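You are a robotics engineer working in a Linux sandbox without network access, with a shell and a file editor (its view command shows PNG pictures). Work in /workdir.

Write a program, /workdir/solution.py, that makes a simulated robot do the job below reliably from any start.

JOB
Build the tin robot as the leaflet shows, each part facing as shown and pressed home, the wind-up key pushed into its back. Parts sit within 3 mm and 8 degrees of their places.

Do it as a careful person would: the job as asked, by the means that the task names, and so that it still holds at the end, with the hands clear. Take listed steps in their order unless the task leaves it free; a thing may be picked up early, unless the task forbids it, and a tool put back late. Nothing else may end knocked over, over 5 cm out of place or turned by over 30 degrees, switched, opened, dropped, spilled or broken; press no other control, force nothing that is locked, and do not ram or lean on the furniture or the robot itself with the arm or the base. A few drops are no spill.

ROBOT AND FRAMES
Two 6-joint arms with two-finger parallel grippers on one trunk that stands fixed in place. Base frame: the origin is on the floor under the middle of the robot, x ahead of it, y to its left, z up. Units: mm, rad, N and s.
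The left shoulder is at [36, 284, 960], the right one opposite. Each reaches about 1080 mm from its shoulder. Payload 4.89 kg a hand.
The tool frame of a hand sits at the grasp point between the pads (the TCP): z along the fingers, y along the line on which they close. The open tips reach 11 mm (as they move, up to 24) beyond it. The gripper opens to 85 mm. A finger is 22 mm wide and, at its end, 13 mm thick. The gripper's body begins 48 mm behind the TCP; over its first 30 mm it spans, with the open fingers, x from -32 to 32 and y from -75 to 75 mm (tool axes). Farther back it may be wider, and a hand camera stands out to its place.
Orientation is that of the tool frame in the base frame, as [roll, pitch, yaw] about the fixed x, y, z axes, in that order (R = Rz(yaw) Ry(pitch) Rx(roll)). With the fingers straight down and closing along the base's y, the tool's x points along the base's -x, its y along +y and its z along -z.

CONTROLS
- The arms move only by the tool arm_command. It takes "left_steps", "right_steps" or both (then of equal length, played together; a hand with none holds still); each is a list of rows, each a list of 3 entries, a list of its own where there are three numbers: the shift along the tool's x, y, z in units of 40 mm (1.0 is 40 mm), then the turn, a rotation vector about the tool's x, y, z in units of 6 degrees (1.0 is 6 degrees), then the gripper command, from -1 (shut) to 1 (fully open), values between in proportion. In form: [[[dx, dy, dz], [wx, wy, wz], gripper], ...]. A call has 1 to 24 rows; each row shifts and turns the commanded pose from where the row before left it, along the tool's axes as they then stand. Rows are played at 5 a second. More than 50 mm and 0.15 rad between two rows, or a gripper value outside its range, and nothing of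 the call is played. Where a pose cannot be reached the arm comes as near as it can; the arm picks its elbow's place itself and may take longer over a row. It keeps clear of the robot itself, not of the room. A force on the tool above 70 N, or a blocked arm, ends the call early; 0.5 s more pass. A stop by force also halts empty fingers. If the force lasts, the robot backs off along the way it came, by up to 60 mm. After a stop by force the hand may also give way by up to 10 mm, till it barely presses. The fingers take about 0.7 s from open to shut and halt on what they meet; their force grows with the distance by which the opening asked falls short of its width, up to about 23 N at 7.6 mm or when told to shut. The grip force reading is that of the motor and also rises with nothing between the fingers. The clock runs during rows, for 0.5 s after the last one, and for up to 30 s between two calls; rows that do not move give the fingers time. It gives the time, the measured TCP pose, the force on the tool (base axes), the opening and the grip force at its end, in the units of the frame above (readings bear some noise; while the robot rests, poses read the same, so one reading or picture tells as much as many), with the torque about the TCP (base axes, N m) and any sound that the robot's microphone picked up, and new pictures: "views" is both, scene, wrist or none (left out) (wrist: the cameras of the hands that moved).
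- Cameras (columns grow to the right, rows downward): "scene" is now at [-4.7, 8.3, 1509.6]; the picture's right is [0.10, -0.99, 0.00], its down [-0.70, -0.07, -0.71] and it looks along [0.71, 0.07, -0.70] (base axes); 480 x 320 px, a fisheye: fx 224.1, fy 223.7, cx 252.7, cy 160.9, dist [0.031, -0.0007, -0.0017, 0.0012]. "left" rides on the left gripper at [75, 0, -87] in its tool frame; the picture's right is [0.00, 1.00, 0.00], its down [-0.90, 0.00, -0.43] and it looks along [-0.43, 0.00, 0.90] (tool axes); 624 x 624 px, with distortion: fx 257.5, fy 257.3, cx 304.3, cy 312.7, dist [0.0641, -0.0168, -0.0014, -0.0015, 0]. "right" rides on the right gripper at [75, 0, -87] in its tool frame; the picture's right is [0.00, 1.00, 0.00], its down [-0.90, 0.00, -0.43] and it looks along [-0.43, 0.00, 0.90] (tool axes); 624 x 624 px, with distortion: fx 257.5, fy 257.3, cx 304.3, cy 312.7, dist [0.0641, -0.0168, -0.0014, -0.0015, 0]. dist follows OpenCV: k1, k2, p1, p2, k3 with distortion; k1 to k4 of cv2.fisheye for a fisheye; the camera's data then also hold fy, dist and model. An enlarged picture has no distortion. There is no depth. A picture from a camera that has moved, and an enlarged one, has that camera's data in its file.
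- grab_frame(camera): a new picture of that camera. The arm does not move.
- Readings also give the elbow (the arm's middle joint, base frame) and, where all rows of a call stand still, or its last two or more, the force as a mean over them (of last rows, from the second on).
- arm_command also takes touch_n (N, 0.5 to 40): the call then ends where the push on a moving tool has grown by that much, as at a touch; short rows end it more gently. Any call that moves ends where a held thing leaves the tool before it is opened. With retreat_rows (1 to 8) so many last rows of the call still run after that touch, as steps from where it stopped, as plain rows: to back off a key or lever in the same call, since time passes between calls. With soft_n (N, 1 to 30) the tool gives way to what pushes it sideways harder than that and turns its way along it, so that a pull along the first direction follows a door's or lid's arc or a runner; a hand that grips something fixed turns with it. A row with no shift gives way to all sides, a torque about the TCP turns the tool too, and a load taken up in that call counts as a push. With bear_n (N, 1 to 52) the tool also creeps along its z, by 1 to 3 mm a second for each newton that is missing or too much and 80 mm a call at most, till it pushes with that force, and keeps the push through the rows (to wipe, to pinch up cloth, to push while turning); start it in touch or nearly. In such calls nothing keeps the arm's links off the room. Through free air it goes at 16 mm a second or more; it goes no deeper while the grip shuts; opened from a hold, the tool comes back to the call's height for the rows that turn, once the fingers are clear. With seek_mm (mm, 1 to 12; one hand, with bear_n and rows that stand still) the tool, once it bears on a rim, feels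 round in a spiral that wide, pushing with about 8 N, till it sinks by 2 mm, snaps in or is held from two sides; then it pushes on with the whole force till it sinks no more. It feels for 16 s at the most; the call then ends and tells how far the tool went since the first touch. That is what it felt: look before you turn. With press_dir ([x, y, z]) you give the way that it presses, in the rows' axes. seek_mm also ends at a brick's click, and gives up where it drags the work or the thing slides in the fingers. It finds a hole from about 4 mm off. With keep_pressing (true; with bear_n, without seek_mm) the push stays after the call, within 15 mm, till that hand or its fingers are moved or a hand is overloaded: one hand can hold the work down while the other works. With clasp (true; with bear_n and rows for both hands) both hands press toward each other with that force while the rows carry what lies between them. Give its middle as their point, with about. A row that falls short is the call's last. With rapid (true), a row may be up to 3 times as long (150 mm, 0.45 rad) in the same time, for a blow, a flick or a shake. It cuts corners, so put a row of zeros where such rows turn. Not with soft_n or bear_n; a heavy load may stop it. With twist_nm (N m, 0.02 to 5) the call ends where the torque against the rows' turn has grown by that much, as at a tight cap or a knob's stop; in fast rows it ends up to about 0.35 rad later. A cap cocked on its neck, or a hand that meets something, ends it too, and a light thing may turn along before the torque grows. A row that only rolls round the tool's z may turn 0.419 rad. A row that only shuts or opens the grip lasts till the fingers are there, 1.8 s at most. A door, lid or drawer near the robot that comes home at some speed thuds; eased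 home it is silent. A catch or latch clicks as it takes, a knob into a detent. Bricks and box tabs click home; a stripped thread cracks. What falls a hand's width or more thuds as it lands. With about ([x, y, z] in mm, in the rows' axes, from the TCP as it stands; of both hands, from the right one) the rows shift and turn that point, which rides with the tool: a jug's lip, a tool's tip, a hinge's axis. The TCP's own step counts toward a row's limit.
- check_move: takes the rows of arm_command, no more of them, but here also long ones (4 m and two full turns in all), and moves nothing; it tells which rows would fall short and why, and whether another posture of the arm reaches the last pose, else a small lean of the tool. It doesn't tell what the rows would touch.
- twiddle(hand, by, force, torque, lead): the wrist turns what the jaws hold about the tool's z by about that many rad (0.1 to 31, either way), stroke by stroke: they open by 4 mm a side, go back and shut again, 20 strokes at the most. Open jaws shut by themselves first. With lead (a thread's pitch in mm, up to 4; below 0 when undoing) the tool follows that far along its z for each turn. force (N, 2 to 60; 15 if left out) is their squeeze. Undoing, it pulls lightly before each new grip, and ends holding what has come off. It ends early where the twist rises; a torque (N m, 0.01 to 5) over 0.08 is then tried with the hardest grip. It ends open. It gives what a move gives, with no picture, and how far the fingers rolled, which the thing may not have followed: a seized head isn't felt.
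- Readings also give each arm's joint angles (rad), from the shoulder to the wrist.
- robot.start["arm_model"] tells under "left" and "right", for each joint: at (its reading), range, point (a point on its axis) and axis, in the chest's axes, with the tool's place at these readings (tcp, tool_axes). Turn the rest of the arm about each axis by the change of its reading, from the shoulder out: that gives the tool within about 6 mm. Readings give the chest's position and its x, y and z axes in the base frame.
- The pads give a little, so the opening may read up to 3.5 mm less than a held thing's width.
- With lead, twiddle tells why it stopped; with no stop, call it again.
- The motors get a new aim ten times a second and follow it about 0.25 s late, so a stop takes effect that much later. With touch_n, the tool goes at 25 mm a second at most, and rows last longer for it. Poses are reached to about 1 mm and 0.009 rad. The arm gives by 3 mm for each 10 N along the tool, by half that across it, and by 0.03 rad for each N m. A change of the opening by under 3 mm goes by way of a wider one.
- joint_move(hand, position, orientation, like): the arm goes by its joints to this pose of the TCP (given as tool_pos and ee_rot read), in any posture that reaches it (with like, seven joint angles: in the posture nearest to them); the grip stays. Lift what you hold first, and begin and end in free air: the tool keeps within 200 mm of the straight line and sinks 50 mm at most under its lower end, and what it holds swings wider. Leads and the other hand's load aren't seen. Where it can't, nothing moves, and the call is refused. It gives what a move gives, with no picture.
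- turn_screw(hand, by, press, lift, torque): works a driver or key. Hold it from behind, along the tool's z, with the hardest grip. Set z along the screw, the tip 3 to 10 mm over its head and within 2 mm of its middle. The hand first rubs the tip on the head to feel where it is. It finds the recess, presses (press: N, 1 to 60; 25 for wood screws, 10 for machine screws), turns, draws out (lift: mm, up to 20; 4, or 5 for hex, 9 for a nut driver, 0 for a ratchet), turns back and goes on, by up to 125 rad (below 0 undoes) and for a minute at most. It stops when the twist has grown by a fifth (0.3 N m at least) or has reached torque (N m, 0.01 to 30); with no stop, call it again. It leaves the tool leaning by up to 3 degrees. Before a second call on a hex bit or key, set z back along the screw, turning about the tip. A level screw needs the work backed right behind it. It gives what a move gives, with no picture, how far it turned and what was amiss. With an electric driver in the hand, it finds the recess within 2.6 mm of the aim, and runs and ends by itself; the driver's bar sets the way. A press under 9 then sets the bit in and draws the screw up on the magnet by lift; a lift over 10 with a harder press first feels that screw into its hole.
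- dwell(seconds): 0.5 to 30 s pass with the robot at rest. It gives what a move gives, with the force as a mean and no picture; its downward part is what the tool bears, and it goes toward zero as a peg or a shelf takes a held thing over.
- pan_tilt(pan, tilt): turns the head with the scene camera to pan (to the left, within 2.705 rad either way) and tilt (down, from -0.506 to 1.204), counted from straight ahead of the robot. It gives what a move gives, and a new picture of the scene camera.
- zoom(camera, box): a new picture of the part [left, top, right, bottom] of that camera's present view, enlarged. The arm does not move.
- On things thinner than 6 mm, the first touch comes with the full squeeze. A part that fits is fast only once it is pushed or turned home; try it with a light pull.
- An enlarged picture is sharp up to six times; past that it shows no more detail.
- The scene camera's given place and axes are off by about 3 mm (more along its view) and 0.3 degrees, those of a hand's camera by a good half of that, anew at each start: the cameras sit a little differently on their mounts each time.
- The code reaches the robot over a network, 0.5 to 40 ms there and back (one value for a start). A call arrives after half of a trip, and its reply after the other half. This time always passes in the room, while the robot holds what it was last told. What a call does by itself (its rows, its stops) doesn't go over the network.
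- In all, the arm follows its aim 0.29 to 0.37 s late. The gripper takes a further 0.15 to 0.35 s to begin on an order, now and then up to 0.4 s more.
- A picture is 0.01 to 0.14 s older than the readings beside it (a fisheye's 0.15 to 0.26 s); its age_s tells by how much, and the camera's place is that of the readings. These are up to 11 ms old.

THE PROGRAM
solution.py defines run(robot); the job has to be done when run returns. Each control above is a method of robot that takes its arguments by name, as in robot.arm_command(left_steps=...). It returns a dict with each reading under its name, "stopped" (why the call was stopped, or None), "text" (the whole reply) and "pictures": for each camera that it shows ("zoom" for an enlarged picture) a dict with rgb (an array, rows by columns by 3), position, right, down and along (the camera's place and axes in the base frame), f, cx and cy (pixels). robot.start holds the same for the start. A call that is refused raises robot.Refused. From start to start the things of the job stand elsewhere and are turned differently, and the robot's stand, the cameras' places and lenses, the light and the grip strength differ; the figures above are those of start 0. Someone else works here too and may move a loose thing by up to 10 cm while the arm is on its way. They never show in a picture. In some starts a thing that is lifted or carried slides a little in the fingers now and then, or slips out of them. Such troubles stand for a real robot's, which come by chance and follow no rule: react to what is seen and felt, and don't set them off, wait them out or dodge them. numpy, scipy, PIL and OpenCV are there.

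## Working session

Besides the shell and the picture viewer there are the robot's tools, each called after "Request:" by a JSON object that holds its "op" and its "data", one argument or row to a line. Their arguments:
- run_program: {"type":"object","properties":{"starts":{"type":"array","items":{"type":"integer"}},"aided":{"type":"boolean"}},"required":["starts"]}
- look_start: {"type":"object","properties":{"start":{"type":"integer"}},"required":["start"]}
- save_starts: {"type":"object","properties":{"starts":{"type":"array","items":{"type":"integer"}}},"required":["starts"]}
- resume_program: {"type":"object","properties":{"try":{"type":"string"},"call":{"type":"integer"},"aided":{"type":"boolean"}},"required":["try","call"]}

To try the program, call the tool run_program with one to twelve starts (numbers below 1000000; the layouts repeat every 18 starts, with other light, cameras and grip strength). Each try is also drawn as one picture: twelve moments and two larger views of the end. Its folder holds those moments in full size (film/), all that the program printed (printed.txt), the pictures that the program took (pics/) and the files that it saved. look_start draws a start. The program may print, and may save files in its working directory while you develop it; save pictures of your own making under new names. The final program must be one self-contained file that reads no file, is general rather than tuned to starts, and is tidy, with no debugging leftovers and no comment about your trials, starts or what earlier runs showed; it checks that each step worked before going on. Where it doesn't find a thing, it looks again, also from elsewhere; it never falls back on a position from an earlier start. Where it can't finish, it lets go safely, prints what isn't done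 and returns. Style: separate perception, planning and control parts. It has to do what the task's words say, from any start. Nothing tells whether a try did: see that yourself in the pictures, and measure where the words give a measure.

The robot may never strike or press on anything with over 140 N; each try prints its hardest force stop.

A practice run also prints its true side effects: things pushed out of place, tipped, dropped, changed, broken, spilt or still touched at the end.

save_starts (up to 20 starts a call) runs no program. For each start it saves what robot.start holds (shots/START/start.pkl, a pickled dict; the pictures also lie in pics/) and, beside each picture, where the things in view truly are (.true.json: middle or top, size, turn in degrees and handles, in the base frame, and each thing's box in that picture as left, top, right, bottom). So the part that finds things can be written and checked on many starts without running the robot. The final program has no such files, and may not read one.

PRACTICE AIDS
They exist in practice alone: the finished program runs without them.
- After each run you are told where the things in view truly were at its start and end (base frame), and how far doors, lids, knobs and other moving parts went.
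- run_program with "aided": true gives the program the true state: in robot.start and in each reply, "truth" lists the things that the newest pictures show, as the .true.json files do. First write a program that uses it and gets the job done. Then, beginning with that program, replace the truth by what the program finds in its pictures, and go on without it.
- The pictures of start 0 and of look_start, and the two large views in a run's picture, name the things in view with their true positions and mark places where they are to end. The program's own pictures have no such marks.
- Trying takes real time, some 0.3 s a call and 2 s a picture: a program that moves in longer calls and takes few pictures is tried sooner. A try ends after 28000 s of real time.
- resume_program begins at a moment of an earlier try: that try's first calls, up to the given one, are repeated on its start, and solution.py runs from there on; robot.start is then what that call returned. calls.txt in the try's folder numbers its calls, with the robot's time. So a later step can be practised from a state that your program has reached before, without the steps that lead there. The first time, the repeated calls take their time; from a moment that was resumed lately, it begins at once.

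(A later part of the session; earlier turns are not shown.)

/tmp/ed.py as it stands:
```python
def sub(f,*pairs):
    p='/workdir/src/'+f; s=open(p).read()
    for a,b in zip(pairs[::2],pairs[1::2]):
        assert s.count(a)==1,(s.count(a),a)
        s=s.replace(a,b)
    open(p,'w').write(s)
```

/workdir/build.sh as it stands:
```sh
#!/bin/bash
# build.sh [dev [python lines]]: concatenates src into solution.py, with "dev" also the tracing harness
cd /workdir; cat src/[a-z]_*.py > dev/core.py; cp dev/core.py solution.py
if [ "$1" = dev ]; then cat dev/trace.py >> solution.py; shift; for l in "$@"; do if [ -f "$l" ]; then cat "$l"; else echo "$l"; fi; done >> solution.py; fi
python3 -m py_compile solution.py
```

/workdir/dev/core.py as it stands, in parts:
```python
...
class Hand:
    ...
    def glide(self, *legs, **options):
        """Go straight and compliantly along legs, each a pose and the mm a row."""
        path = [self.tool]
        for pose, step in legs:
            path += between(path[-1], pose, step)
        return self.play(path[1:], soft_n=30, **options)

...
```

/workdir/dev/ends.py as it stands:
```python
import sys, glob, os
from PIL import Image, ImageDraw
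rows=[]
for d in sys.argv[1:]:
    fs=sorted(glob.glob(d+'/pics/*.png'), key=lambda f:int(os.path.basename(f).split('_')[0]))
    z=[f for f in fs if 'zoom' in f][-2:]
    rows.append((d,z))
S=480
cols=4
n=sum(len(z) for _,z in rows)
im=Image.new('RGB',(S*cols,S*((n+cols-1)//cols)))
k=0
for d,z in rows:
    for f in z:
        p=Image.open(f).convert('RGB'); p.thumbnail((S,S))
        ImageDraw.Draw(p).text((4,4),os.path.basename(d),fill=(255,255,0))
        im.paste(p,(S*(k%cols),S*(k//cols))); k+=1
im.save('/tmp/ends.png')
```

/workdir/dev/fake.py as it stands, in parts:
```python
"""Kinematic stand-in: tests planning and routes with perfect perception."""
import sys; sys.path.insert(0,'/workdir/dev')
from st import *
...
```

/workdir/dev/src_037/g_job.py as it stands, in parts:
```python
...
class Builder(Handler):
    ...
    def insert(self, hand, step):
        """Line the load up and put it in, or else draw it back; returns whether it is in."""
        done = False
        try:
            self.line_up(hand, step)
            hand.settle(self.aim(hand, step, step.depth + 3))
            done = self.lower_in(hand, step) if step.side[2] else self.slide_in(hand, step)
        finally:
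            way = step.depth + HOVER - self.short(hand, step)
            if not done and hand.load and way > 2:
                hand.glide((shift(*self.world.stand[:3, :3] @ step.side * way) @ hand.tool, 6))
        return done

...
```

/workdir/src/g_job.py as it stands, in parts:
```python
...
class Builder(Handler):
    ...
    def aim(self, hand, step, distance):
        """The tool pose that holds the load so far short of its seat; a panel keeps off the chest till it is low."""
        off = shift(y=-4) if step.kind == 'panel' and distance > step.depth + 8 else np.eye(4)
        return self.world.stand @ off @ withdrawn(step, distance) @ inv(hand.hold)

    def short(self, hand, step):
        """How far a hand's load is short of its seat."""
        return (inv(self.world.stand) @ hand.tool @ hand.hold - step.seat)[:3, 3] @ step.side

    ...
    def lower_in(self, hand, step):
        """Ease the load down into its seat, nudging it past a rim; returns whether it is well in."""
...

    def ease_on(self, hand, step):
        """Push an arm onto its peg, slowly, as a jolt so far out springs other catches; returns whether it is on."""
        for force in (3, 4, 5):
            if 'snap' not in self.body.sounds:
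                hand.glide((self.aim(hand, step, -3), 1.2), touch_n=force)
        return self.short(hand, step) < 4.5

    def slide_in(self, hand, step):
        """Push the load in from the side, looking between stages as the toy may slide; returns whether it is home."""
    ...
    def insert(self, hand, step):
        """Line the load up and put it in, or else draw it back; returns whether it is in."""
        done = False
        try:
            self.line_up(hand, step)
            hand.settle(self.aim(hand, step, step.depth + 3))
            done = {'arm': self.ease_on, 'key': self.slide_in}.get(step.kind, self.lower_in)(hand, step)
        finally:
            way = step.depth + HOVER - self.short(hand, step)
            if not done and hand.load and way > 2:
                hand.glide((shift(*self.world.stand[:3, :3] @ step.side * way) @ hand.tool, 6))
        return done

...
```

```bash
cd /workdir && for r in runs/042_start*; do echo "=== $r"; grep -h "pop\|TROUBLE\|PUSH\|NUDGE\|BOW" $r/trace.txt | cut -c1-140; awk '/== state 11 arm/{f=1} /== state 13/{f=0} f' $r/trace.txt | grep "touch_n\|insert\|offs \[" | sed 's/{.soft_n.: 30, .touch_n.: \([345]\)}/T\1/; s/| stopped in row/row/; s/(.* hand): the force.*//' | cut -c1-130; grep "offs \[" $r/trace.txt | tail -1 | cut -c1-900; done; python3 dev/ends.py runs/042_start*
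```

```text
=== runs/042_start18
[98 c47] TROUBLE in take the feet is not where it should be
[588 c286] TROUBLE in go the arm slipped
[661 c321]    > r {'soft_n': 30, 'touch_n': 3} [-1.1 -0.4 -0.8] w 27.9 z 912.4 heard: snap, pop | stopped in row 13 (right hand): the force 
[667 c324]   PUSH arm 52.4 0 unlatched 1
[679 c328]   PUSH arm -52.4 0 unlatched 1
[689 c332]   PUSH yoke 0.0 0 unlatched 1
[694 c335]   PUSH panel 0.0 0 unlatched 1
[934 c460]   BOW left 3.4
[948 c465]   BOW left 2.8
[963 c472]   BOW left 1.9
[986 c482]   BOW right 2.6
[567 c276]    > l T3 [-1.3  1.2 -0.7] w 28.1 z 913.8 heard: snap row 13 
[570 c276]   insert True [ 0.2 -0.1  0.6] r[-0.2 -0.1 -0.1]
[572 c279]   offs [85] arm [-0.   0.   0.1] r[ 0.1  1.3 -0.3]
[661 c321]    > r T3 [-1.1 -0.4 -0.8] w 27.9 z 912.4 heard: snap, pop row 13 
[664 c321]   insert True [ 0.3 -0.2  0.4] r[ 0.1 -0.   0. ]
[667 c324]   offs [101] arm [0.  0.1 0.1] r[0.3 0.2 0.4]
[674 c327]    > r T3 [0.5 0.5 0.8] w 13.6 z 920.0 stopped in row 12 
[684 c331]    > r T3 [-0.3  0.2 -0.1] w 13.6 z 919.9 stopped in row 13 
[690 c334]    > r T3 [ 0.3 -0.2  0.4] w 0.1 z 941.4 stopped in row 13 
[698 c337]    > r T3 [-0.1 -0.5  0.1] w 26.1 z 904.3 heard: snap row 14 
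[1012 c493]   offs [133, 134] lamp [ 0.5 -0.  -0.6] r[ 4.8 -0.6  3. ]; lamp [ 0.1  0.2 -0.7] r[ 0.2  1.  -0.3]; leg [ 0.2  0.5 -0.9] r[ 0.  -0.2 -0.6]; leg [ 0.5  0.3 -1.2] r[-0.5  1.2 -0.5]; hip [ 0.3 -0.1 -0.3] r[-0.1  0.9 -0.1]; chest [-0.1 -0.2 -0.8] r[-0.5 -0.5 -0. ]; panel [-0.5 -0.3 -0.7] r[ 1.5 -0.3 -0.8]; key [ 1.   0.3 -1.7] r[-3.2  1.  -0.2]; yoke [ 0.3 -0.   0. ] r[-0.  -0.1 -0. ]; arm [ 0.1 -0.2 -0. ] r[ 0.1 -1.6 -1. ]; arm [-0.2  0.1  0.1] r[ 0.1 -0.2 -0.1]; head [0.2 0.2 0.2] r[ 0.  -0.1 -0.6]; beacon [0.2 0.1 0.2] r[ 0.8 -0.3 -1. ]; aerial [ 0.3 -0.   0.1] r[-1.  -0.6 -0. ]; aerial [-0.1  0.1  0.2] r[ 0.   0.8 -1.2]
=== runs/042_start21
[301 c136] TROUBLE in take the leg is not where it should be
[911 c441]   BOW right 3.4
[631 c299]    > l T3 [ 0.4 -0.1  1.1] w 27.7 z 913.8 heard: snap row 13 
[634 c299]   insert True [-0.   0.3  0.9] r[0.1 0.1 0.2]
[636 c302]   offs [88] arm [0.  0.1 0.1] r[0.2 1.2 0.1]
[650 c308]    > r T3 [-0.5  0.   1.2] w 27.8 z 780.9 stopped in row 22 
[682 c324]    > r T3 [-0.8 -0.4  0.6] w 27.9 z 921.6 stopped in row 6 
[684 c325]    > r T4 [-0.8  0.2  0.7] w 27.9 z 912.5 heard: snap row 11 
[686 c325]   insert True [ 0.6 -0.1  0.7] r[ 0.1 -0.2 -0.2]
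[689 c328]   offs [94] arm [-0.1  0.   0.3] r[ 0.2 -0.1 -0.1]
[939 c454]   offs [121, 122] lamp [ 0.5  0.2 -0.8] r[ 2.4 -0.5  0.1]; lamp [ 0.2  0.2 -0.7] r[-1.8  2.9 -2.1]; leg [ 0.5  0.2 -1.1] r[-0.2 -0.1 -1.4]; leg [-0.1  0.5 -1.3] r[-0.5  0.8 -1.1]; hip [ 0.1 -0.1 -0.2] r[-0.2  0.9  0.3]; chest [-0.1 -0.  -0.6] r[-0.2 -0.3 -0.7]; panel [-0.6 -0.3 -0.6] r[ 1.5 -0.2 -0.9]; key [ 0.7  0.2 -1.6] r[-2.8 -2.5 -0.9]; yoke [0.4 0.1 0.1] r[ 0.  -0.1 -0.3]; arm [0.3 0.1 0. ] r[ 0.2 -1.2 -0.4]; arm [-0.3 -0.   0.2] r[ 0.3 -0.4 -0.1]; head [-0.1  0.2  0.3] r[-0.3 -0.5  0.1]; beacon [-0.2  0.   0.2] r[ 0.7 -0.3 -0.1]; aerial [ 0.  -0.2 -0. ] r[-0.7 -0.2  0.5]; aerial [-0.1 -0.   0.5] r[ 0.6  0.3 -0.4]
=== runs/042_start27
[101 c44] TROUBLE in go the key slipped
[630 c295] TROUBLE in do_step something stands where the arm was to go
[701 c332]    > r {'soft_n': 30, 'touch_n': 3} [ 0.6 -0.3 -0.1] w 28.1 z 916.6 heard: snap, pop | stopped in row 14 (right hand): the force 
[707 c335]   PUSH arm 52.4 0 unlatched 1
[713 c338]   PUSH arm -52.4 0 unlatched 1
[724 c342]   PUSH yoke 0.0 0 unlatched 1
[736 c346]   PUSH panel 0.0 0 unlatched 1
[950 c453]   BOW right 3.4
[968 c461]   BOW right 2.6
[989 c469]   BOW left 3.3
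[1006 c477]   BOW left 2.7
[1023 c485]   BOW left 2.0
[604 c285]    > l T3 [-0.7  0.4 -1.6] w 28.2 z 913.7 heard: snap row 13 
[607 c285]   insert True [-0.1 -0.1  0.5] r[-0.1  0.  -0.2]
[610 c288]   offs [85] arm [-0.3  0.2  0. ] r[ 0.1  0.4 -0. ]
[625 c294]    > r T3 [-0.7 -0.5  0.1] w 21.9 z 786.0 stopped in row 15 
[634 c297]    > r T3 [ 0.2  0.4 -0.5] w 21.9 z 783.3 stopped in row 16 
[643 c300]    > r T3 [-0.5  0.  -0.9] w 21.9 z 781.4 stopped in row 16 
[701 c332]    > r T3 [ 0.6 -0.3 -0.1] w 28.1 z 916.6 heard: snap, pop row 14 
[704 c332]   insert True [ 0.3  0.2 -0.1] r[-0.   0.1 -0.2]
[707 c335]   offs [99] arm [-0.2  0.2  0.1] r[ 0.1 -0.1 -0.2]
[709 c337]    > r T3 [ 0.3 -0.1 -0.6] w 13.8 z 919.9 stopped in row 13 
[720 c341]    > l T3 [-0.7 -0.2  0.6] w 13.8 z 919.9 stopped in row 13 
[732 c345]    > r T3 [0.5 0.2 0.4] w 0.0 z 941.3 stopped in row 13 
[744 c349]    > l T3 [0.  0.2 0.8] w 26.4 z 904.4 heard: snap row 15 
[1049 c498]   offs [128, 129] lamp [ 0.3 -0.  -0.5] r[ 1.3  0.3 -1. ]; lamp [ 0.1  0.2 -0.4] r[ 0.9  1.4 -0.7]; leg [-0.1  0.1 -1. ] r[ 0.1 -0.2 -1. ]; leg [-0.1 -0.1 -0.8] r[-0.1  0.2 -1.8]; hip [ 0.2 -0.1 -0. ] r[ 0.3  0.1 -0.3]; chest [-0.1 -0.2 -0.8] r[-0.3  0.  -0.1]; panel [-0.4  0.4 -0.8] r[ 1.8 -1.  -2.4]; key [ 0.8  0.3 -1.3] r[-3.4 -2.  -1.1]; yoke [0.2 0.  0.2] r[ 0.1 -0.1 -0. ]; arm [-0.1 -0.1  0.1] r[-0.2 -1.3 -1.3]; arm [-0.7  0.1  0.4] r[ 0.1  0.1 -0.2]; head [0.  0.1 0.4] r[ 0.7  0.1 -0. ]; beacon [0.5 0.  0.4] r[ 1.1 -0.6  0.2]; aerial [ 0.5 -0.4  0.4] r[ 0.  -1.6  0. ]; aerial [0.4 0.1 0.4] r[0.3 0.3 1.6]
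=== runs/042_start33
[126 c58] TROUBLE in put_down the aerial slipped
[604 c302]    > r {'soft_n': 30, 'touch_n': 4} [-0.9  1.2  0.1] w 28.0 z 915.7 heard: snap, pop | stopped in row 4 (right hand): the force o
[608 c305]   PUSH arm -52.4 0 unlatched 1
[615 c308]   PUSH yoke 0.0 0 unlatched 1
[620 c311]   PUSH panel 0.0 0 unlatched 1
[814 c411] TROUBLE in go the aerial slipped
[942 c476]   BOW left 3.4
[958 c482]   BOW left 2.9
[601 c301]    > r T3 [0.5 0.2 1.3] w 28.0 z 916.4 stopped in row 14 
[604 c302]    > r T4 [-0.9  1.2  0.1] w 28.0 z 915.7 heard: snap, pop row 4 
[606 c302]   insert True [-0.8 -0.8 -0.2] r[-0.3  0.5 -0.1]
[608 c305]   offs [89] arm [-0.5 -0.3  0.5] r[ 0.2 -1.2 -0.8]
[610 c307]    > r T3 [-0.1 -0.3  0.2] w 14.0 z 920.0 stopped in row 13 
[616 c310]    > r T3 [-0.2 -0.6  0.7] w 0.2 z 941.0 stopped in row 13 
[627 c314]    > l T3 [ 0.6  0.7 -0.6] w 25.9 z 904.3 heard: snap row 15 
[658 c330]    > r T3 [-0.3 -0.1 -1. ] w 27.9 z 912.1 heard: snap row 14 
[662 c330]   insert True [-0.2 -0.6  0.7] r[-0.1  0.2 -0.3]
[664 c333]   offs [93] arm [-0.1  0.1  0.1] r[ 0.1 -0.4  0.3]
[982 c495]   offs [135, 136] lamp [ 0.  -0.4 -0.3] r[ 0.8  1.3 -0.4]; lamp [-0.1  0.2 -0.3] r[-0.8  1.1 -1.8]; leg [ 0.3 -0.1 -1.2] r[-0.2 -0.2 -0.5]; leg [-0.  -0.  -0.6] r[ 0.1 -0.4 -0.8]; hip [-0.2 -0.   0.1] r[ 0.6 -0.2  0.3]; chest [-0.1  0.  -0.3] r[-0.1  0.1 -0.2]; panel [-0.8 -0.5 -0.4] r[ 2.  -0.1 -0.1]; key [ 0.1 -0.  -0.9] r[-2.8 -1.3  1.6]; yoke [-0.2 -0.1  0.4] r[ 0.1 -0.1  0. ]; arm [-0.7 -0.2  0.6] r[-0.5 -0.6 -1.6]; arm [-1.  -0.1  0.8] r[0.1 0.6 0.1]; head [-0.2 -0.   0.9] r[ 0.5 -0.4 -0.6]; beacon [-0.3 -0.1  1. ] r[ 1.5 -1.6  1.4]; aerial [-0.3 -0.3  0.6] r[ 0.6 -1.3  0.7]; aerial [-0.1 -0.2  1. ] r[ 0.6 -1.5 -1.5]
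```

View /tmp/ends.png

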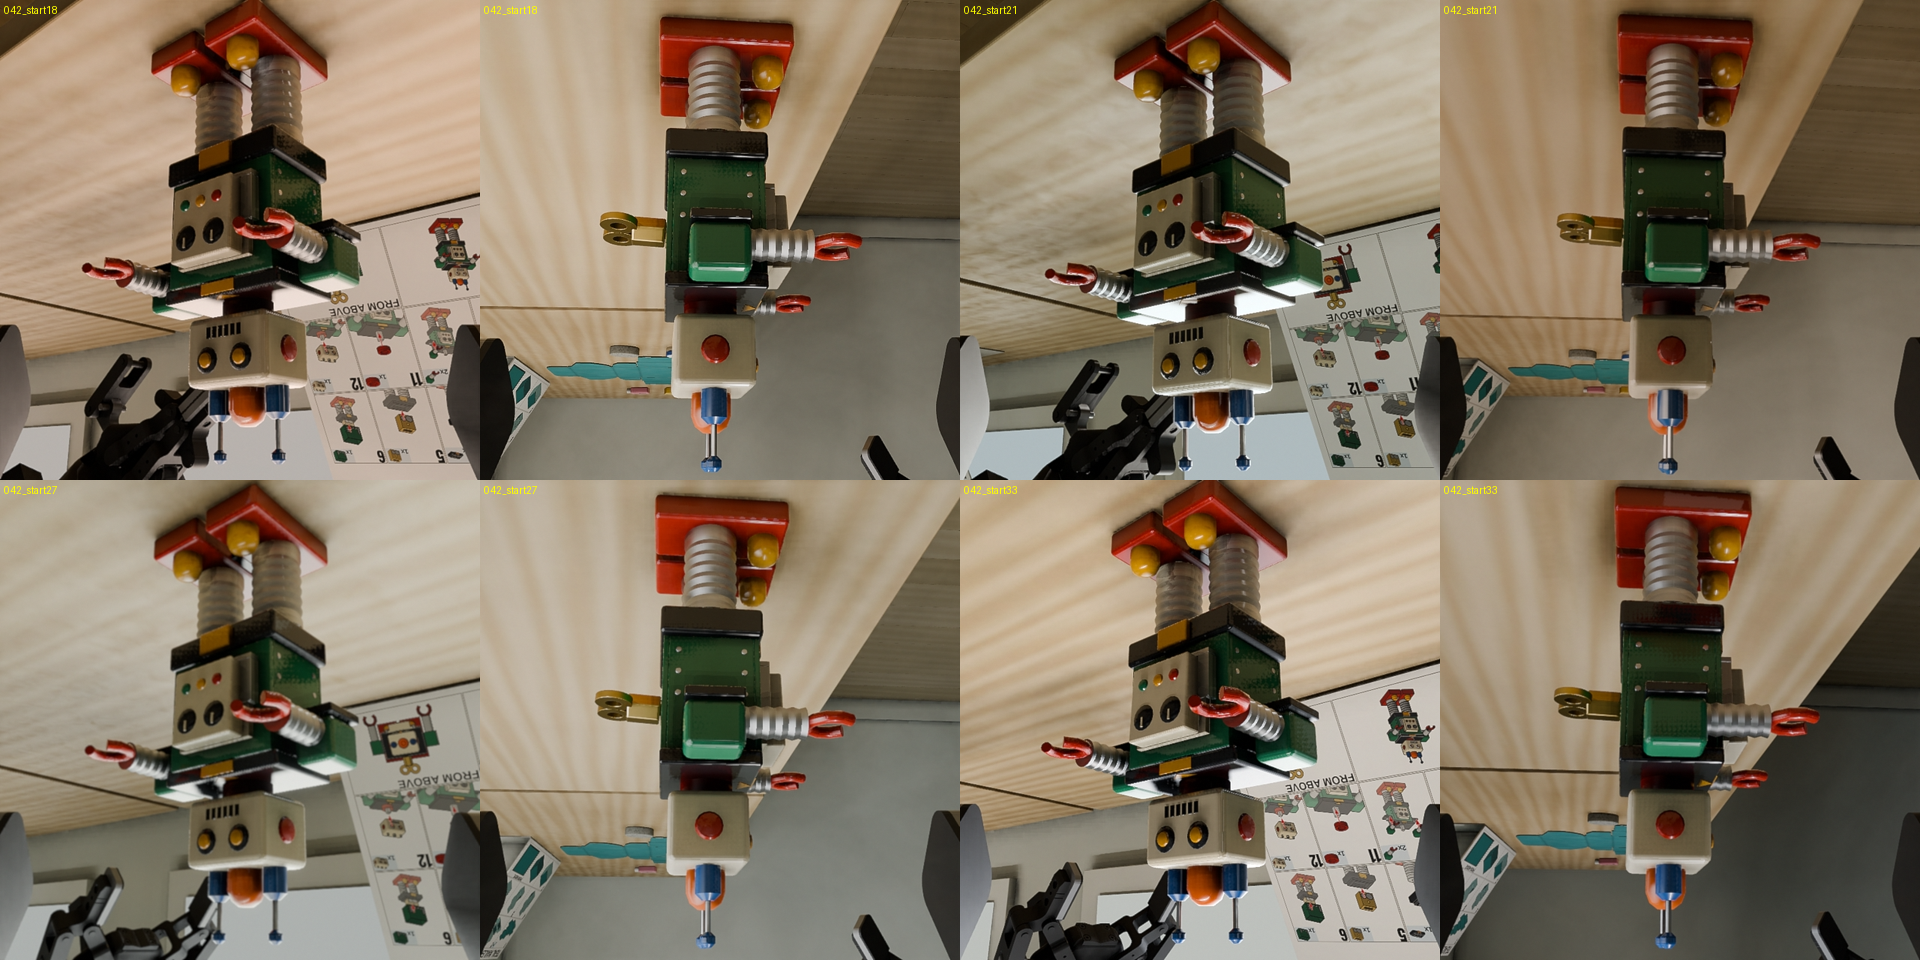

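```bash
cd /workdir; python3 - <<'EOF'
import sys; sys.path.insert(0,'/workdir/dev')
from ed import sub
sub('g_job.py','''    def ease_on(self, hand, step):
        """Push an arm onto its peg, slowly, as a jolt so far out springs other catches; returns whether it is on."""
        for force in (3, 4, 5):
            if 'snap' not in self.body.sounds:
                hand.glide((self.aim(hand, step, -3), 1.2), touch_n=force)
        return self.short(hand, step) < 4.5

''','')
sub('g_job.py',"done = {'arm': self.ease_on, 'key': self.slide_in}.get(step.kind, self.lower_in)(hand, step)","done = self.lower_in(hand, step) if step.side[2] else self.slide_in(hand, step)")
EOF
for r in runs/042_start* runs/037_start* runs/036_start*; do echo "=== $r"; awk '/== state 17 aerial/{f=1} f' $r/trace.txt | grep "BOW\|offs \[[0-9]*\] key" | cut -c1-100; done; grep -n -B12 -A22 "something stands" runs/042_start27/trace.txt | cut -c1-190
```

```text
=== runs/042_start18
[934 c460]   offs [128] key [ 1.4  0.6 -1.6] r[-3.2 11.8 -1.3]
[934 c460]   BOW left 3.4
[948 c465]   offs [129] key [ 1.1  0.6 -1.3] r[-3.2  4.1  0.2]
[948 c465]   BOW left 2.8
[963 c472]   offs [130] key [ 0.9  0.6 -1.3] r[-3.1  5.3  0.2]
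[963 c472]   BOW left 1.9
[979 c480]   offs [131] key [ 0.8  0.6 -1.3] r[-3.2 -4.4  1.2]
[986 c482]   BOW right 2.6
[1001 c488]   offs [132] key [-0.5  0.  -1.7] r[-4.1  1.3 -0.7]
=== runs/042_start21
[900 c438]   offs [119] key [ 0.4  0.7 -1.3] r[ -3.4 -11.3   0.4]
[911 c441]   BOW right 3.4
[928 c449]   offs [120] key [-1.7  0.3 -1.5] r[-3.7 -2.4 -2.2]
=== runs/042_start27
[944 c451]   offs [122] key [ 0.6  0.6 -1.5] r[ -3.3 -10.9  -0.3]
[950 c453]   BOW right 3.4
[968 c461]   offs [123] key [ 0.1  0.4 -1.8] r[-3.1 -5.1 -1.5]
[968 c461]   BOW right 2.6
[982 c467]   offs [124] key [-0.2  0.5 -1.6] r[-4.1  4.6 -3.1]
[989 c469]   BOW left 3.3
[1006 c477]   offs [125] key [ 1.5  0.7 -1.4] r[-3.5  4.1 -2.4]
[1006 c477]   BOW left 2.7
[1023 c485]   offs [126] key [ 1.4  0.7 -1.4] r[-3.4  4.1 -2.5]
[1023 c485]   BOW left 2.0
[1040 c493]   offs [127] key [ 0.3  0.6 -1.8] r[-3.5 -1.4 -1.6]
=== runs/042_start33
[942 c476]   offs [132] key [ 1.3  0.3 -1.5] r[-3.3 11.9 -0.5]
[942 c476]   BOW left 3.4
[958 c482]   offs [133] key [ 1.5  0.6 -1.1] r[-2.9  3.5  1. ]
[958 c482]   BOW left 2.9
[974 c490]   offs [134] key [ 0.9  0.4 -1.4] r[-3.  -0.7  1.2]
=== runs/037_start6
[1276 c592]   offs [98] key [-1.2  0.6 -2.4] r[-3.5 12.1 -1.2]
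[1276 c592]   BOW left 3.4
[1292 c597]   offs [99] key [ 1.2  0.9 -1.4] r[-3.6  5.1  0.8]
[1292 c597]   BOW left 2.6
[1306 c602]   offs [100] key [ 0.8  0.9 -1.5] r[-3.5  4.1  0.9]
[1306 c602]   BOW left 1.9
[1319 c607]   offs [101] key [-0.5  0.7 -1.8] r[-3.4  0.   1.5]
=== runs/037_start8
[1062 c503]   offs [126] key [ 0.2  0.5 -1.2] r[ -3.4 -10.9   0. ]
[1066 c504]   BOW right 3.4
[1083 c512]   offs [127] key [ 0.6 -0.1 -2.5] r[ -3.1 -11.4  -0.1]
[1083 c512]   BOW right 1.9
[1099 c520]   offs [128] key [-0.8  0.4 -1.6] r[-3.1  1.5 -1.2]
=== runs/036_start1
[1187 c548]   offs [140] key [ 0.9  0.1 -1.7] r[-3.3 11.4 -0.3]
[1187 c548]   BOW left 1.0
[1205 c556]   offs [141] key [ 0.6  0.1 -1.9] r[-3.2 11.4 -0.2]
[1205 c556]   BOW left -1.0
[1218 c561]   offs [142] key [ 2.2  0.4 -1.4] r[-3.  11.1  0.1]
[1218 c561]   BOW left -3.0
[1232 c566]   offs [143] key [ 1.7  0.3 -1.2] r[-3.   3.7  0.9]
[1232 c566]   BOW left -3.9
[1247 c573]   offs [144] key [ 1.1  0.2 -1.5] r[-3.   1.9  1. ]
=== runs/036_start15
[897 c439]   offs [106] key [ 1.6  0.5 -1.4] r[ -3.4 -11.2   0.5]
[904 c441]   BOW right 1.0
[918 c446]   offs [107] key [-1.   0.4 -1.7] r[ -3.7 -11.7   0.2]
[918 c446]   BOW right -1.0
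[932 c452]   offs [108] key [-0.1  0.2 -2. ] r[ -3.6 -11.7  -0.2]
[932 c452]   BOW right -3.0
[946 c458]   offs [109] key [ 0.2  0.3 -1.8] r[-3.3  3.5 -1.7]
[954 c460]   BOW left -2.1
[968 c465]   offs [110] key [ 1.7  0.4 -1.6] r[-3.8  3.5 -2.7]
[968 c465]   BOW left -3.0
[984 c473]   offs [111] key [ 2.1  0.5 -1.4] r[-3.4 -1.  -2. ]
197-[602 c283]   fit line_up [83, 84] arm 0.54/619 [-0.1 -0.  -0. ] r[-0.   0.2 -0. ]
198-[604 c285]    > l {'soft_n': 30, 'touch_n': 3} [-0.7  0.4 -1.6] w 28.2 z 913.7 heard: snap | stopped in row 13 (left hand): the force on the to 
199-[607 c285]   insert True [-0.1 -0.1  0.5] r[-0.1  0.  -0.2]
200-[610 c288]   fit offsets [85] toy 0.46/879 [-1.1  0.1  0.7] r[ 0.   0.4 -0.4]
201-[610 c288]   fit offsets [85] arm 0.51/309 [-0.3  0.2 -1.5] r[ 0.1  0.4 -0. ]
202-[610 c288]   offs [85] arm [-0.3  0.2  0. ] r[ 0.1  0.4 -0. ]
203-[610 c288] == state 12 arm call 288 cpu 79
204-[614 c290]   fit take [86] arm 0.53/320 [-0.4  0.5 -0. ] r[-0.  -0.   0.3]
205-[620 c292]    shut 21.9
206-[620 c292]   took arm 949.8,-65.5,162 right w 21.9 (21.8) tilt 30 [-0.3 -0.  -0.1] r[0. 0. 0.]
207-[620 c292]   put arm 770.0,-150.0,90 tilt 30
208-[625 c294]    > r {'soft_n': 30, 'touch_n': 3} [-0.7 -0.5  0.1] w 21.9 z 786.0 stopped in row 15 (right hand): the force on the t 
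209:[630 c295] TROUBLE in do_step something stands where the arm was to go
210-[630 c295]   put arm 770.0,-150.0,162 tilt 30
211-[634 c297]    > r {'soft_n': 30, 'touch_n': 3} [ 0.2  0.4 -0.5] w 21.9 z 783.3 stopped in row 16 (right hand): the force on the t 
212-[640 c298]   put arm 740.0,-270.0,-153 tilt 30
213-[643 c300]    > r {'soft_n': 30, 'touch_n': 3} [-0.5  0.  -0.9] w 21.9 z 781.4 stopped in row 16 (right hand): the force on the t 
214-[650 c303]   fit put_down [87] arm 0.54/326 [ 0.6 -1.4  0. ] r[-0.   0.  -0.1]
215-[650 c303] == state look_around call 303 cpu 82
216-[672 c319]   fit look_around [88, 89, 90, 91, 92, 93, 94, 95] toy 0.47/3798 [ 0.3 -0.9 -0. ] r[-0.   0.   0.6]
217-[672 c319] found  
218-[672 c319] == state 12 arm call 319 cpu 87
219-[682 c322]   fit take [96] arm 0.48/374 [-0.6 -0.1 -0. ] r[-0.   0.  -0.5]
220-[688 c324]    shut 28.1
221-[688 c324]   took arm 741.3,-271.4,-154 right w 28.1 (27.8) tilt 0 [0.4 0.  1.1] r[0. 0. 0.]
222-[697 c329]   fit line_up [97, 98] toy 0.43/1581 [ 0.3 -0.2  0.5] r[ 0.1 -0.1 -0.1] | arm 0.47/615 [-0.2  0.3  3.8] r[ 0.2 -0.4  0.1]
223-[697 c329]   fit line_up [97, 98] arm 0.47/616 [-0.1  0.1 -0. ] r[ 0.   0.1 -0. ]
224-[701 c332]    > r {'soft_n': 30, 'touch_n': 3} [ 0.6 -0.3 -0.1] w 28.1 z 916.6 heard: snap, pop | stopped in row 14 (right hand): the force on the t 
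225-[704 c332]   insert True [ 0.3  0.2 -0.1] r[-0.   0.1 -0.2]
226-[707 c335]   fit offsets [99] toy 0.41/916 [0.4 0.2 0.3] r[ 0.1 -0.2  0.1]
227-[707 c335]   fit offsets [99] arm 0.49/307 [-0.2  0.2 -1.4] r[ 0.1 -0.1 -0.2]
228-[707 c335]   offs [99] arm [-0.2  0.2  0.1] r[ 0.1 -0.1 -0.2]
229-[707 c335]   PUSH arm 52.4 0 unlatched 1
230-[709 c337]    > r {'soft_n': 30, 'touch_n': 3} [ 0.3 -0.1 -0.6] w 13.8 z 919.9 stopped in row 13 (right hand): the force on the t 
231-[713 c338]   PUSH arm -52.4 0 unlatched 1
```

```bash
cd /workdir && ./build.sh && cp -r src dev/src_043 && cp solution.py dev/solution_043.py && awk 'length>120' solution.py; python3 -m pyflakes solution.py 2>/dev/null; diff <(cat dev/src_037/*.py) solution.py
```

```text
1110c1110
<     *(Step('lamp', shift(s * 22, -25, 15.9), 7, 26) for s in SIDES),
---
>     *(Step('lamp', shift(s * 22, -25, 15.9), 7, 18) for s in SIDES),
1112c1112
<     Step('hip', shift(0, 6.2, 70), 12, 26),
---
>     Step('hip', shift(0, 6.2, 70), 12, 18),
1114c1114
<     Step('chest', shift(0, 6.2, 86), 8, 26),
---
>     Step('chest', shift(0, 6.2, 86), 8, 18),
1117c1117
<     Step('yoke', shift(0, 6.2, 125.7), 22.3, 26),
---
>     Step('yoke', shift(0, 6.2, 125.7), 22.3, 18),
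1120,1122c1120,1122
<     Step('head', shift(0, 6.2, 164.7), 11.6, 26),
<     Step('beacon', shift(0, 6.2, 200.7), 7, 26),
<     *(Step('aerial', shift(s * 18.6, 6.2, 200.7) @ turn(z=np.pi * (s < 0)), 7, 20) for s in SIDES),
---
>     Step('head', shift(0, 6.2, 164.7), 11.6, 18),
>     Step('beacon', shift(0, 6.2, 200.7), 7, 18),
>     *(Step('aerial', shift(s * 18.6, 6.2, 200.7) @ turn(z=np.pi * (s < 0)), 7, 18) for s in SIDES),
1265c1265,1268
<     """The steps, the latest first, of those parts with a catch that the fingertips can get at in a toy of so many."""
---
>     """The steps, the latest first, whose parts the fingertips can get at to press a catch home in a toy of so many.
> 
>     A catch takes only under a push on its own part; the loose panel passes one on to the chest.
>     """
1270c1273,1274
<         if STEPS[k].catch and all(hand_boxes(round(width)).at(tool).gap(others) > 2 for tool in tools):
---
>         clear = all(hand_boxes(round(width)).at(tool).gap(others) > 2 for tool in tools)
>         if clear and (STEPS[k].catch or PARTS[k] == 'panel'):
2160c2164
<         for force, step in itertools.product((0, 5, 0), exposed_catches(self.built)):
---
>         for force, step in itertools.product((0, 8, 0), exposed_catches(self.built)):
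2162c2166
<                 self.push(step, force)
---
>                 self.push(step, min(force, step.catch or force))
```

Request:
{"op": "run_program", "data": {
  "starts": [19,20,22,28,29]
}}

```text
start 19: the program ran to its end; ended at 997 s after 464 calls; force stops 0; side effects: none; picture: runs/043_start19/film.png
truly, at the start (base frame, mm): robot foot unit middle [622.0, 63.0, 781.0], turned -31.0 degrees; ribbed leg middle [793.0, 254.0, 767.0], turned -172.0 degrees; ribbed leg middle [927.0, -250.0, 767.0], turned 156.0 degrees; clockwork motor middle [868.0, -473.0, 762.0], turned 150.0 degrees; dial panel middle [939.0, -122.0, 761.0], turned 79.0 degrees; wind-up key middle [668.0, -223.0, 747.0], turned -16.0 degrees; neck collar middle [656.0, -39.0, 744.0], turned 80.0 degrees; toe lamp middle [694.0, -88.0, 747.0], turned -74.0 degrees; toe lamp middle [735.0, -148.0, 747.0], turned 42.0 degrees; hip block middle [666.0, 238.0, 752.0], turned -47.0 degrees; chest shell middle [615.0, 357.0, 771.0], turned 133.0 degrees; shoulder yoke middle [837.0, 94.0, 765.0], turned -101.0 degrees; claw arm middle [878.0, 267.0, 752.0], turned 91.0 degrees; claw arm middle [658.0, -324.0, 752.0], turned -1.0 degrees; robot head middle [787.0, -84.0, 761.0], turned 111.0 degrees; head beacon middle [611.0, -406.0, 749.0], turned 25.0 degrees
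truly, at the end (base frame, mm): robot foot unit middle [680.0, 59.0, 781.0], turned -90.0 degrees; ribbed leg middle [687.0, 82.0, 783.0], turned 102.0 degrees; ribbed leg middle [686.0, 37.0, 783.0], turned -128.0 degrees; dial panel middle [654.0, 59.0, 859.0], turned -90.0 degrees; wind-up key middle [712.0, 60.0, 855.0], turned -89.0 degrees; neck collar middle [687.0, 59.0, 901.0], turned 152.0 degrees; toe lamp middle [656.0, 82.0, 763.0], turned -40.0 degrees; toe lamp middle [655.0, 38.0, 763.0], turned 17.0 degrees; hip block middle [685.0, 59.0, 822.0], turned -90.0 degrees; chest shell middle [683.0, 59.0, 857.0], turned -90.0 degrees; shoulder yoke middle [686.0, 59.0, 892.0], turned -90.0 degrees; claw arm middle [660.0, 8.0, 884.0], turned -90.0 degrees; claw arm middle [661.0, 112.0, 884.0], turned -90.0 degrees; robot head middle [686.0, 59.0, 927.0], turned -90.0 degrees; head beacon middle [686.0, 59.0, 951.0], turned 114.0 degrees; aerial middle [686.0, 41.0, 960.0], turned 99.0 degrees
Trouble: the hip slipped.
Trouble: the hip slipped.
Not fitted: nothing.
Fitted, but in doubt: nothing.
Catches not heard to hold: 0.

start 20: the program ran to its end; ended at 1246 s after 546 calls; force stops 0; side effects: none; picture: runs/043_start20/film.png
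truly, at the start (base frame, mm): robot foot unit middle [896.0, -233.0, 781.0], turned -20.0 degrees; ribbed leg middle [751.0, -288.0, 767.0], turned 125.0 degrees; ribbed leg middle [766.0, -129.0, 767.0], turned -84.0 degrees; clockwork motor middle [699.0, -78.0, 762.0], turned -96.0 degrees; dial panel middle [1012.0, -387.0, 761.0], turned 152.0 degrees; wind-up key middle [846.0, -121.0, 747.0], turned -176.0 degrees; neck collar middle [878.0, 85.0, 744.0], turned 121.0 degrees; toe lamp middle [965.0, 119.0, 747.0], turned 170.0 degrees; toe lamp middle [820.0, -454.0, 747.0], turned -40.0 degrees; hip block middle [701.0, 81.0, 752.0], turned 120.0 degrees; chest shell middle [802.0, 211.0, 771.0], turned 102.0 degrees; shoulder yoke middle [980.0, -96.0, 765.0], turned -89.0 degrees; claw arm middle [965.0, 223.0, 752.0], turned 136.0 degrees; claw arm middle [732.0, -349.0, 752.0], turned 81.0 degrees; robot head middle [849.0, -12.0, 761.0], turned 169.0 degrees; head beacon middle [758.0, -184.0, 749.0], turned -63.0 degrees
truly, at the end (base frame, mm): robot foot unit middle [731.0, 59.0, 781.0], turned -85.0 degrees; ribbed leg middle [735.0, 82.0, 783.0], turned -134.0 degrees; ribbed leg middle [739.0, 38.0, 783.0], turned 7.0 degrees; clockwork motor middle [737.0, 60.0, 848.0], turned -85.0 degrees; dial panel middle [704.0, 57.0, 859.0], turned -86.0 degrees; wind-up key middle [763.0, 62.0, 855.0], turned -86.0 degrees; neck collar middle [737.0, 60.0, 901.0], turned 65.0 degrees; toe lamp middle [708.0, 35.0, 763.0], turned -178.0 degrees; toe lamp middle [704.0, 79.0, 763.0], turned -34.0 degrees; hip block middle [735.0, 60.0, 822.0], turned -85.0 degrees; chest shell middle [734.0, 60.0, 857.0], turned -86.0 degrees; shoulder yoke middle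 [737.0, 60.0, 892.0], turned -85.0 degrees; claw arm middle [715.0, 6.0, 884.0], turned -86.0 degrees; claw arm middle [707.0, 110.0, 884.0], turned -86.0 degrees; robot head middle [737.0, 60.0, 927.0], turned -85.0 degrees; head beacon middle [737.0, 60.0, 951.0], turned 165.0 degrees
Trouble: the feet slipped.
Trouble: the fingers did not find the panel.
Trouble: the toy or the held beacon is not as expected.
Trouble: the beacon is not where it should be.
Not fitted: nothing.
Fitted, but in doubt: nothing.
Catches not heard to hold: 0.

start 22: the program ran to its end; ended at 1193 s after 556 calls; force stops 0; side effects: none; picture: runs/043_start22/film.png
truly, at the start (base frame, mm): robot foot unit middle [807.0, 95.0, 781.0], turned -117.0 degrees; ribbed leg middle [646.0, 64.0, 767.0], turned 155.0 degrees; ribbed leg middle [727.0, -177.0, 767.0], turned 163.0 degrees; clockwork motor middle [921.0, -375.0, 762.0], turned 162.0 degrees; dial panel middle [806.0, -402.0, 761.0], turned 32.0 degrees; wind-up key middle [825.0, -27.0, 747.0], turned 98.0 degrees; neck collar middle [699.0, -46.0, 744.0], turned 30.0 degrees; toe lamp middle [664.0, -255.0, 747.0], turned 60.0 degrees; toe lamp middle [698.0, 65.0, 747.0], turned -120.0 degrees; hip block middle [653.0, 276.0, 752.0], turned 19.0 degrees; chest shell middle [815.0, 225.0, 771.0], turned -143.0 degrees; shoulder yoke middle [923.0, 42.0, 765.0], turned -99.0 degrees; claw arm middle [924.0, 194.0, 752.0], turned 93.0 degrees; claw arm middle [855.0, -293.0, 752.0], turned -113.0 degrees; robot head middle [618.0, -50.0, 761.0], turned 176.0 degrees; head beacon middle [898.0, -238.0, 749.0], turned 95.0 degrees
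truly, at the end (base frame, mm): robot foot unit middle [696.0, -43.0, 781.0], turned -96.0 degrees; ribbed leg middle [704.0, -23.0, 783.0], turned -148.0 degrees; ribbed leg middle [699.0, -66.0, 783.0], turned -135.0 degrees; dial panel middle [669.0, -40.0, 859.0], turned -97.0 degrees; wind-up key middle [727.0, -47.0, 855.0], turned -96.0 degrees; neck collar middle [701.0, -44.0, 901.0], turned 53.0 degrees; toe lamp middle [673.0, -19.0, 763.0], turned 62.0 degrees; toe lamp middle [668.0, -62.0, 763.0], turned -117.0 degrees; hip block middle [700.0, -44.0, 822.0], turned -97.0 degrees; chest shell middle [698.0, -44.0, 857.0], turned -97.0 degrees; shoulder yoke middle [702.0, -44.0, 892.0], turned -98.0 degrees; claw arm middle [669.0, -92.0, 884.0], turned -98.0 degrees; claw arm middle [683.0, 11.0, 884.0], turned -97.0 degrees; robot head middle [702.0, -44.0, 927.0], turned -98.0 degrees; head beacon middle [702.0, -45.0, 951.0], turned 162.0 degrees; aerial middle [699.0, -63.0, 960.0], turned 98.0 degrees
Trouble: the fingers did not find the panel.
Trouble: the fingers did not find the panel.
Trouble: the key does not go in.
Trouble: the head slipped.
Not fitted: nothing.
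Fitted, but in doubt: nothing.
Catches not heard to hold: 0.

start 28: the program ran to its end; ended at 915 s after 400 calls; force stops 0; side effects: none; picture: runs/043_start28/film.png
truly, at the start (base frame, mm): robot foot unit middle [784.0, -163.0, 781.0], turned -92.0 degrees; ribbed leg middle [979.0, 16.0, 767.0], turned 107.0 degrees; ribbed leg middle [719.0, -388.0, 767.0], turned 35.0 degrees; clockwork motor middle [639.0, -166.0, 762.0], turned -142.0 degrees; dial panel middle [827.0, -395.0, 761.0], turned -78.0 degrees; wind-up key middle [796.0, -282.0, 747.0], turned -83.0 degrees; neck collar middle [773.0, -439.0, 744.0], turned -71.0 degrees; toe lamp middle [858.0, -127.0, 747.0], turned 29.0 degrees; toe lamp middle [628.0, 46.0, 747.0], turned 0.0 degrees; hip block middle [817.0, 364.0, 752.0], turned -138.0 degrees; chest shell middle [713.0, -16.0, 771.0], turned -57.0 degrees; shoulder yoke middle [829.0, 60.0, 765.0], turned 92.0 degrees; claw arm middle [788.0, 239.0, 752.0], turned -163.0 degrees; claw arm middle [951.0, -387.0, 752.0], turned 114.0 degrees; robot head middle [910.0, -283.0, 761.0], turned -170.0 degrees; head beacon middle [664.0, -333.0, 749.0], turned -69.0 degrees
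truly, at the end (base frame, mm): robot foot unit middle [719.0, -44.0, 781.0], turned -90.0 degrees; ribbed leg middle [726.0, -66.0, 783.0], turned -176.0 degrees; ribbed leg middle [726.0, -22.0, 783.0], turned 125.0 degrees; clockwork motor middle [726.0, -44.0, 848.0], turned -90.0 degrees; dial panel middle [693.0, -44.0, 859.0], turned -90.0 degrees; wind-up key middle [752.0, -44.0, 855.0], turned -89.0 degrees; neck collar middle [725.0, -44.0, 901.0], turned 30.0 degrees; toe lamp middle [694.0, -66.0, 763.0], turned 25.0 degrees; toe lamp middle [694.0, -22.0, 763.0], turned -29.0 degrees; hip block middle [724.0, -44.0, 822.0], turned -90.0 degrees; chest shell middle [722.0, -44.0, 857.0], turned -90.0 degrees; shoulder yoke middle [725.0, -44.0, 892.0], turned -89.0 degrees; claw arm middle [699.0, 8.0, 884.0], turned -90.0 degrees; claw arm middle [700.0, -96.0, 884.0], turned -89.0 degrees; robot head middle [725.0, -44.0, 927.0], turned -90.0 degrees; head beacon middle [725.0, -44.0, 951.0], turned 37.0 degrees
Not fitted: nothing.
Fitted, but in doubt: nothing.
Catches not heard to hold: 0.

start 29: the program ran to its end; ended at 1041 s after 487 calls; force stops 0; side effects: none; picture: runs/043_start29/film.png
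truly, at the start (base frame, mm): robot foot unit middle [762.0, -28.0, 781.0], turned 160.0 degrees; ribbed leg middle [799.0, 270.0, 767.0], turned -162.0 degrees; ribbed leg middle [1080.0, -339.0, 767.0], turned -145.0 degrees; clockwork motor middle [895.0, -220.0, 762.0], turned -168.0 degrees; dial panel middle [919.0, -357.0, 761.0], turned -140.0 degrees; wind-up key middle [817.0, -167.0, 747.0], turned 53.0 degrees; neck collar middle [681.0, -234.0, 744.0], turned 9.0 degrees; toe lamp middle [749.0, 169.0, 747.0], turned -79.0 degrees; toe lamp middle [844.0, -324.0, 747.0], turned -71.0 degrees; hip block middle [973.0, 411.0, 752.0], turned 64.0 degrees; chest shell middle [969.0, 252.0, 771.0], turned 65.0 degrees; shoulder yoke middle [865.0, 106.0, 765.0], turned -56.0 degrees; claw arm middle [724.0, 78.0, 752.0], turned 91.0 degrees; claw arm middle [733.0, -210.0, 752.0], turned -5.0 degrees; robot head middle [946.0, -126.0, 761.0], turned -126.0 degrees; head beacon middle [708.0, -291.0, 749.0], turned 32.0 degrees
truly, at the end (base frame, mm): robot foot unit middle [728.0, 1.0, 781.0], turned -90.0 degrees; ribbed leg middle [734.0, 23.0, 783.0], turned 112.0 degrees; ribbed leg middle [734.0, -21.0, 783.0], turned -55.0 degrees; clockwork motor middle [733.0, 1.0, 848.0], turned -90.0 degrees; dial panel middle [701.0, 1.0, 859.0], turned -90.0 degrees; wind-up key middle [759.0, 1.0, 855.0], turned -88.0 degrees; neck collar middle [734.0, 0.0, 901.0], turned 109.0 degrees; toe lamp middle [703.0, 23.0, 763.0], turned -55.0 degrees; toe lamp middle [702.0, -21.0, 763.0], turned -57.0 degrees; hip block middle [732.0, 1.0, 822.0], turned -90.0 degrees; chest shell middle [730.0, 1.0, 857.0], turned -90.0 degrees; shoulder yoke middle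 [734.0, 1.0, 892.0], turned -89.0 degrees; claw arm middle [708.0, -52.0, 884.0], turned -89.0 degrees; claw arm middle [707.0, 53.0, 884.0], turned -90.0 degrees; robot head middle [734.0, 1.0, 927.0], turned -89.0 degrees; head beacon middle [734.0, 1.0, 951.0], turned 121.0 degrees
Trouble: the aerial slipped.
Trouble: the left hand was stopped on its way.
Not fitted: nothing.
Fitted, but in doubt: nothing.
Catches not heard to hold: 0.
```

```bash
cd /workdir && python3 dev/ends.py runs/043_start*
```

```text
(no output)
```

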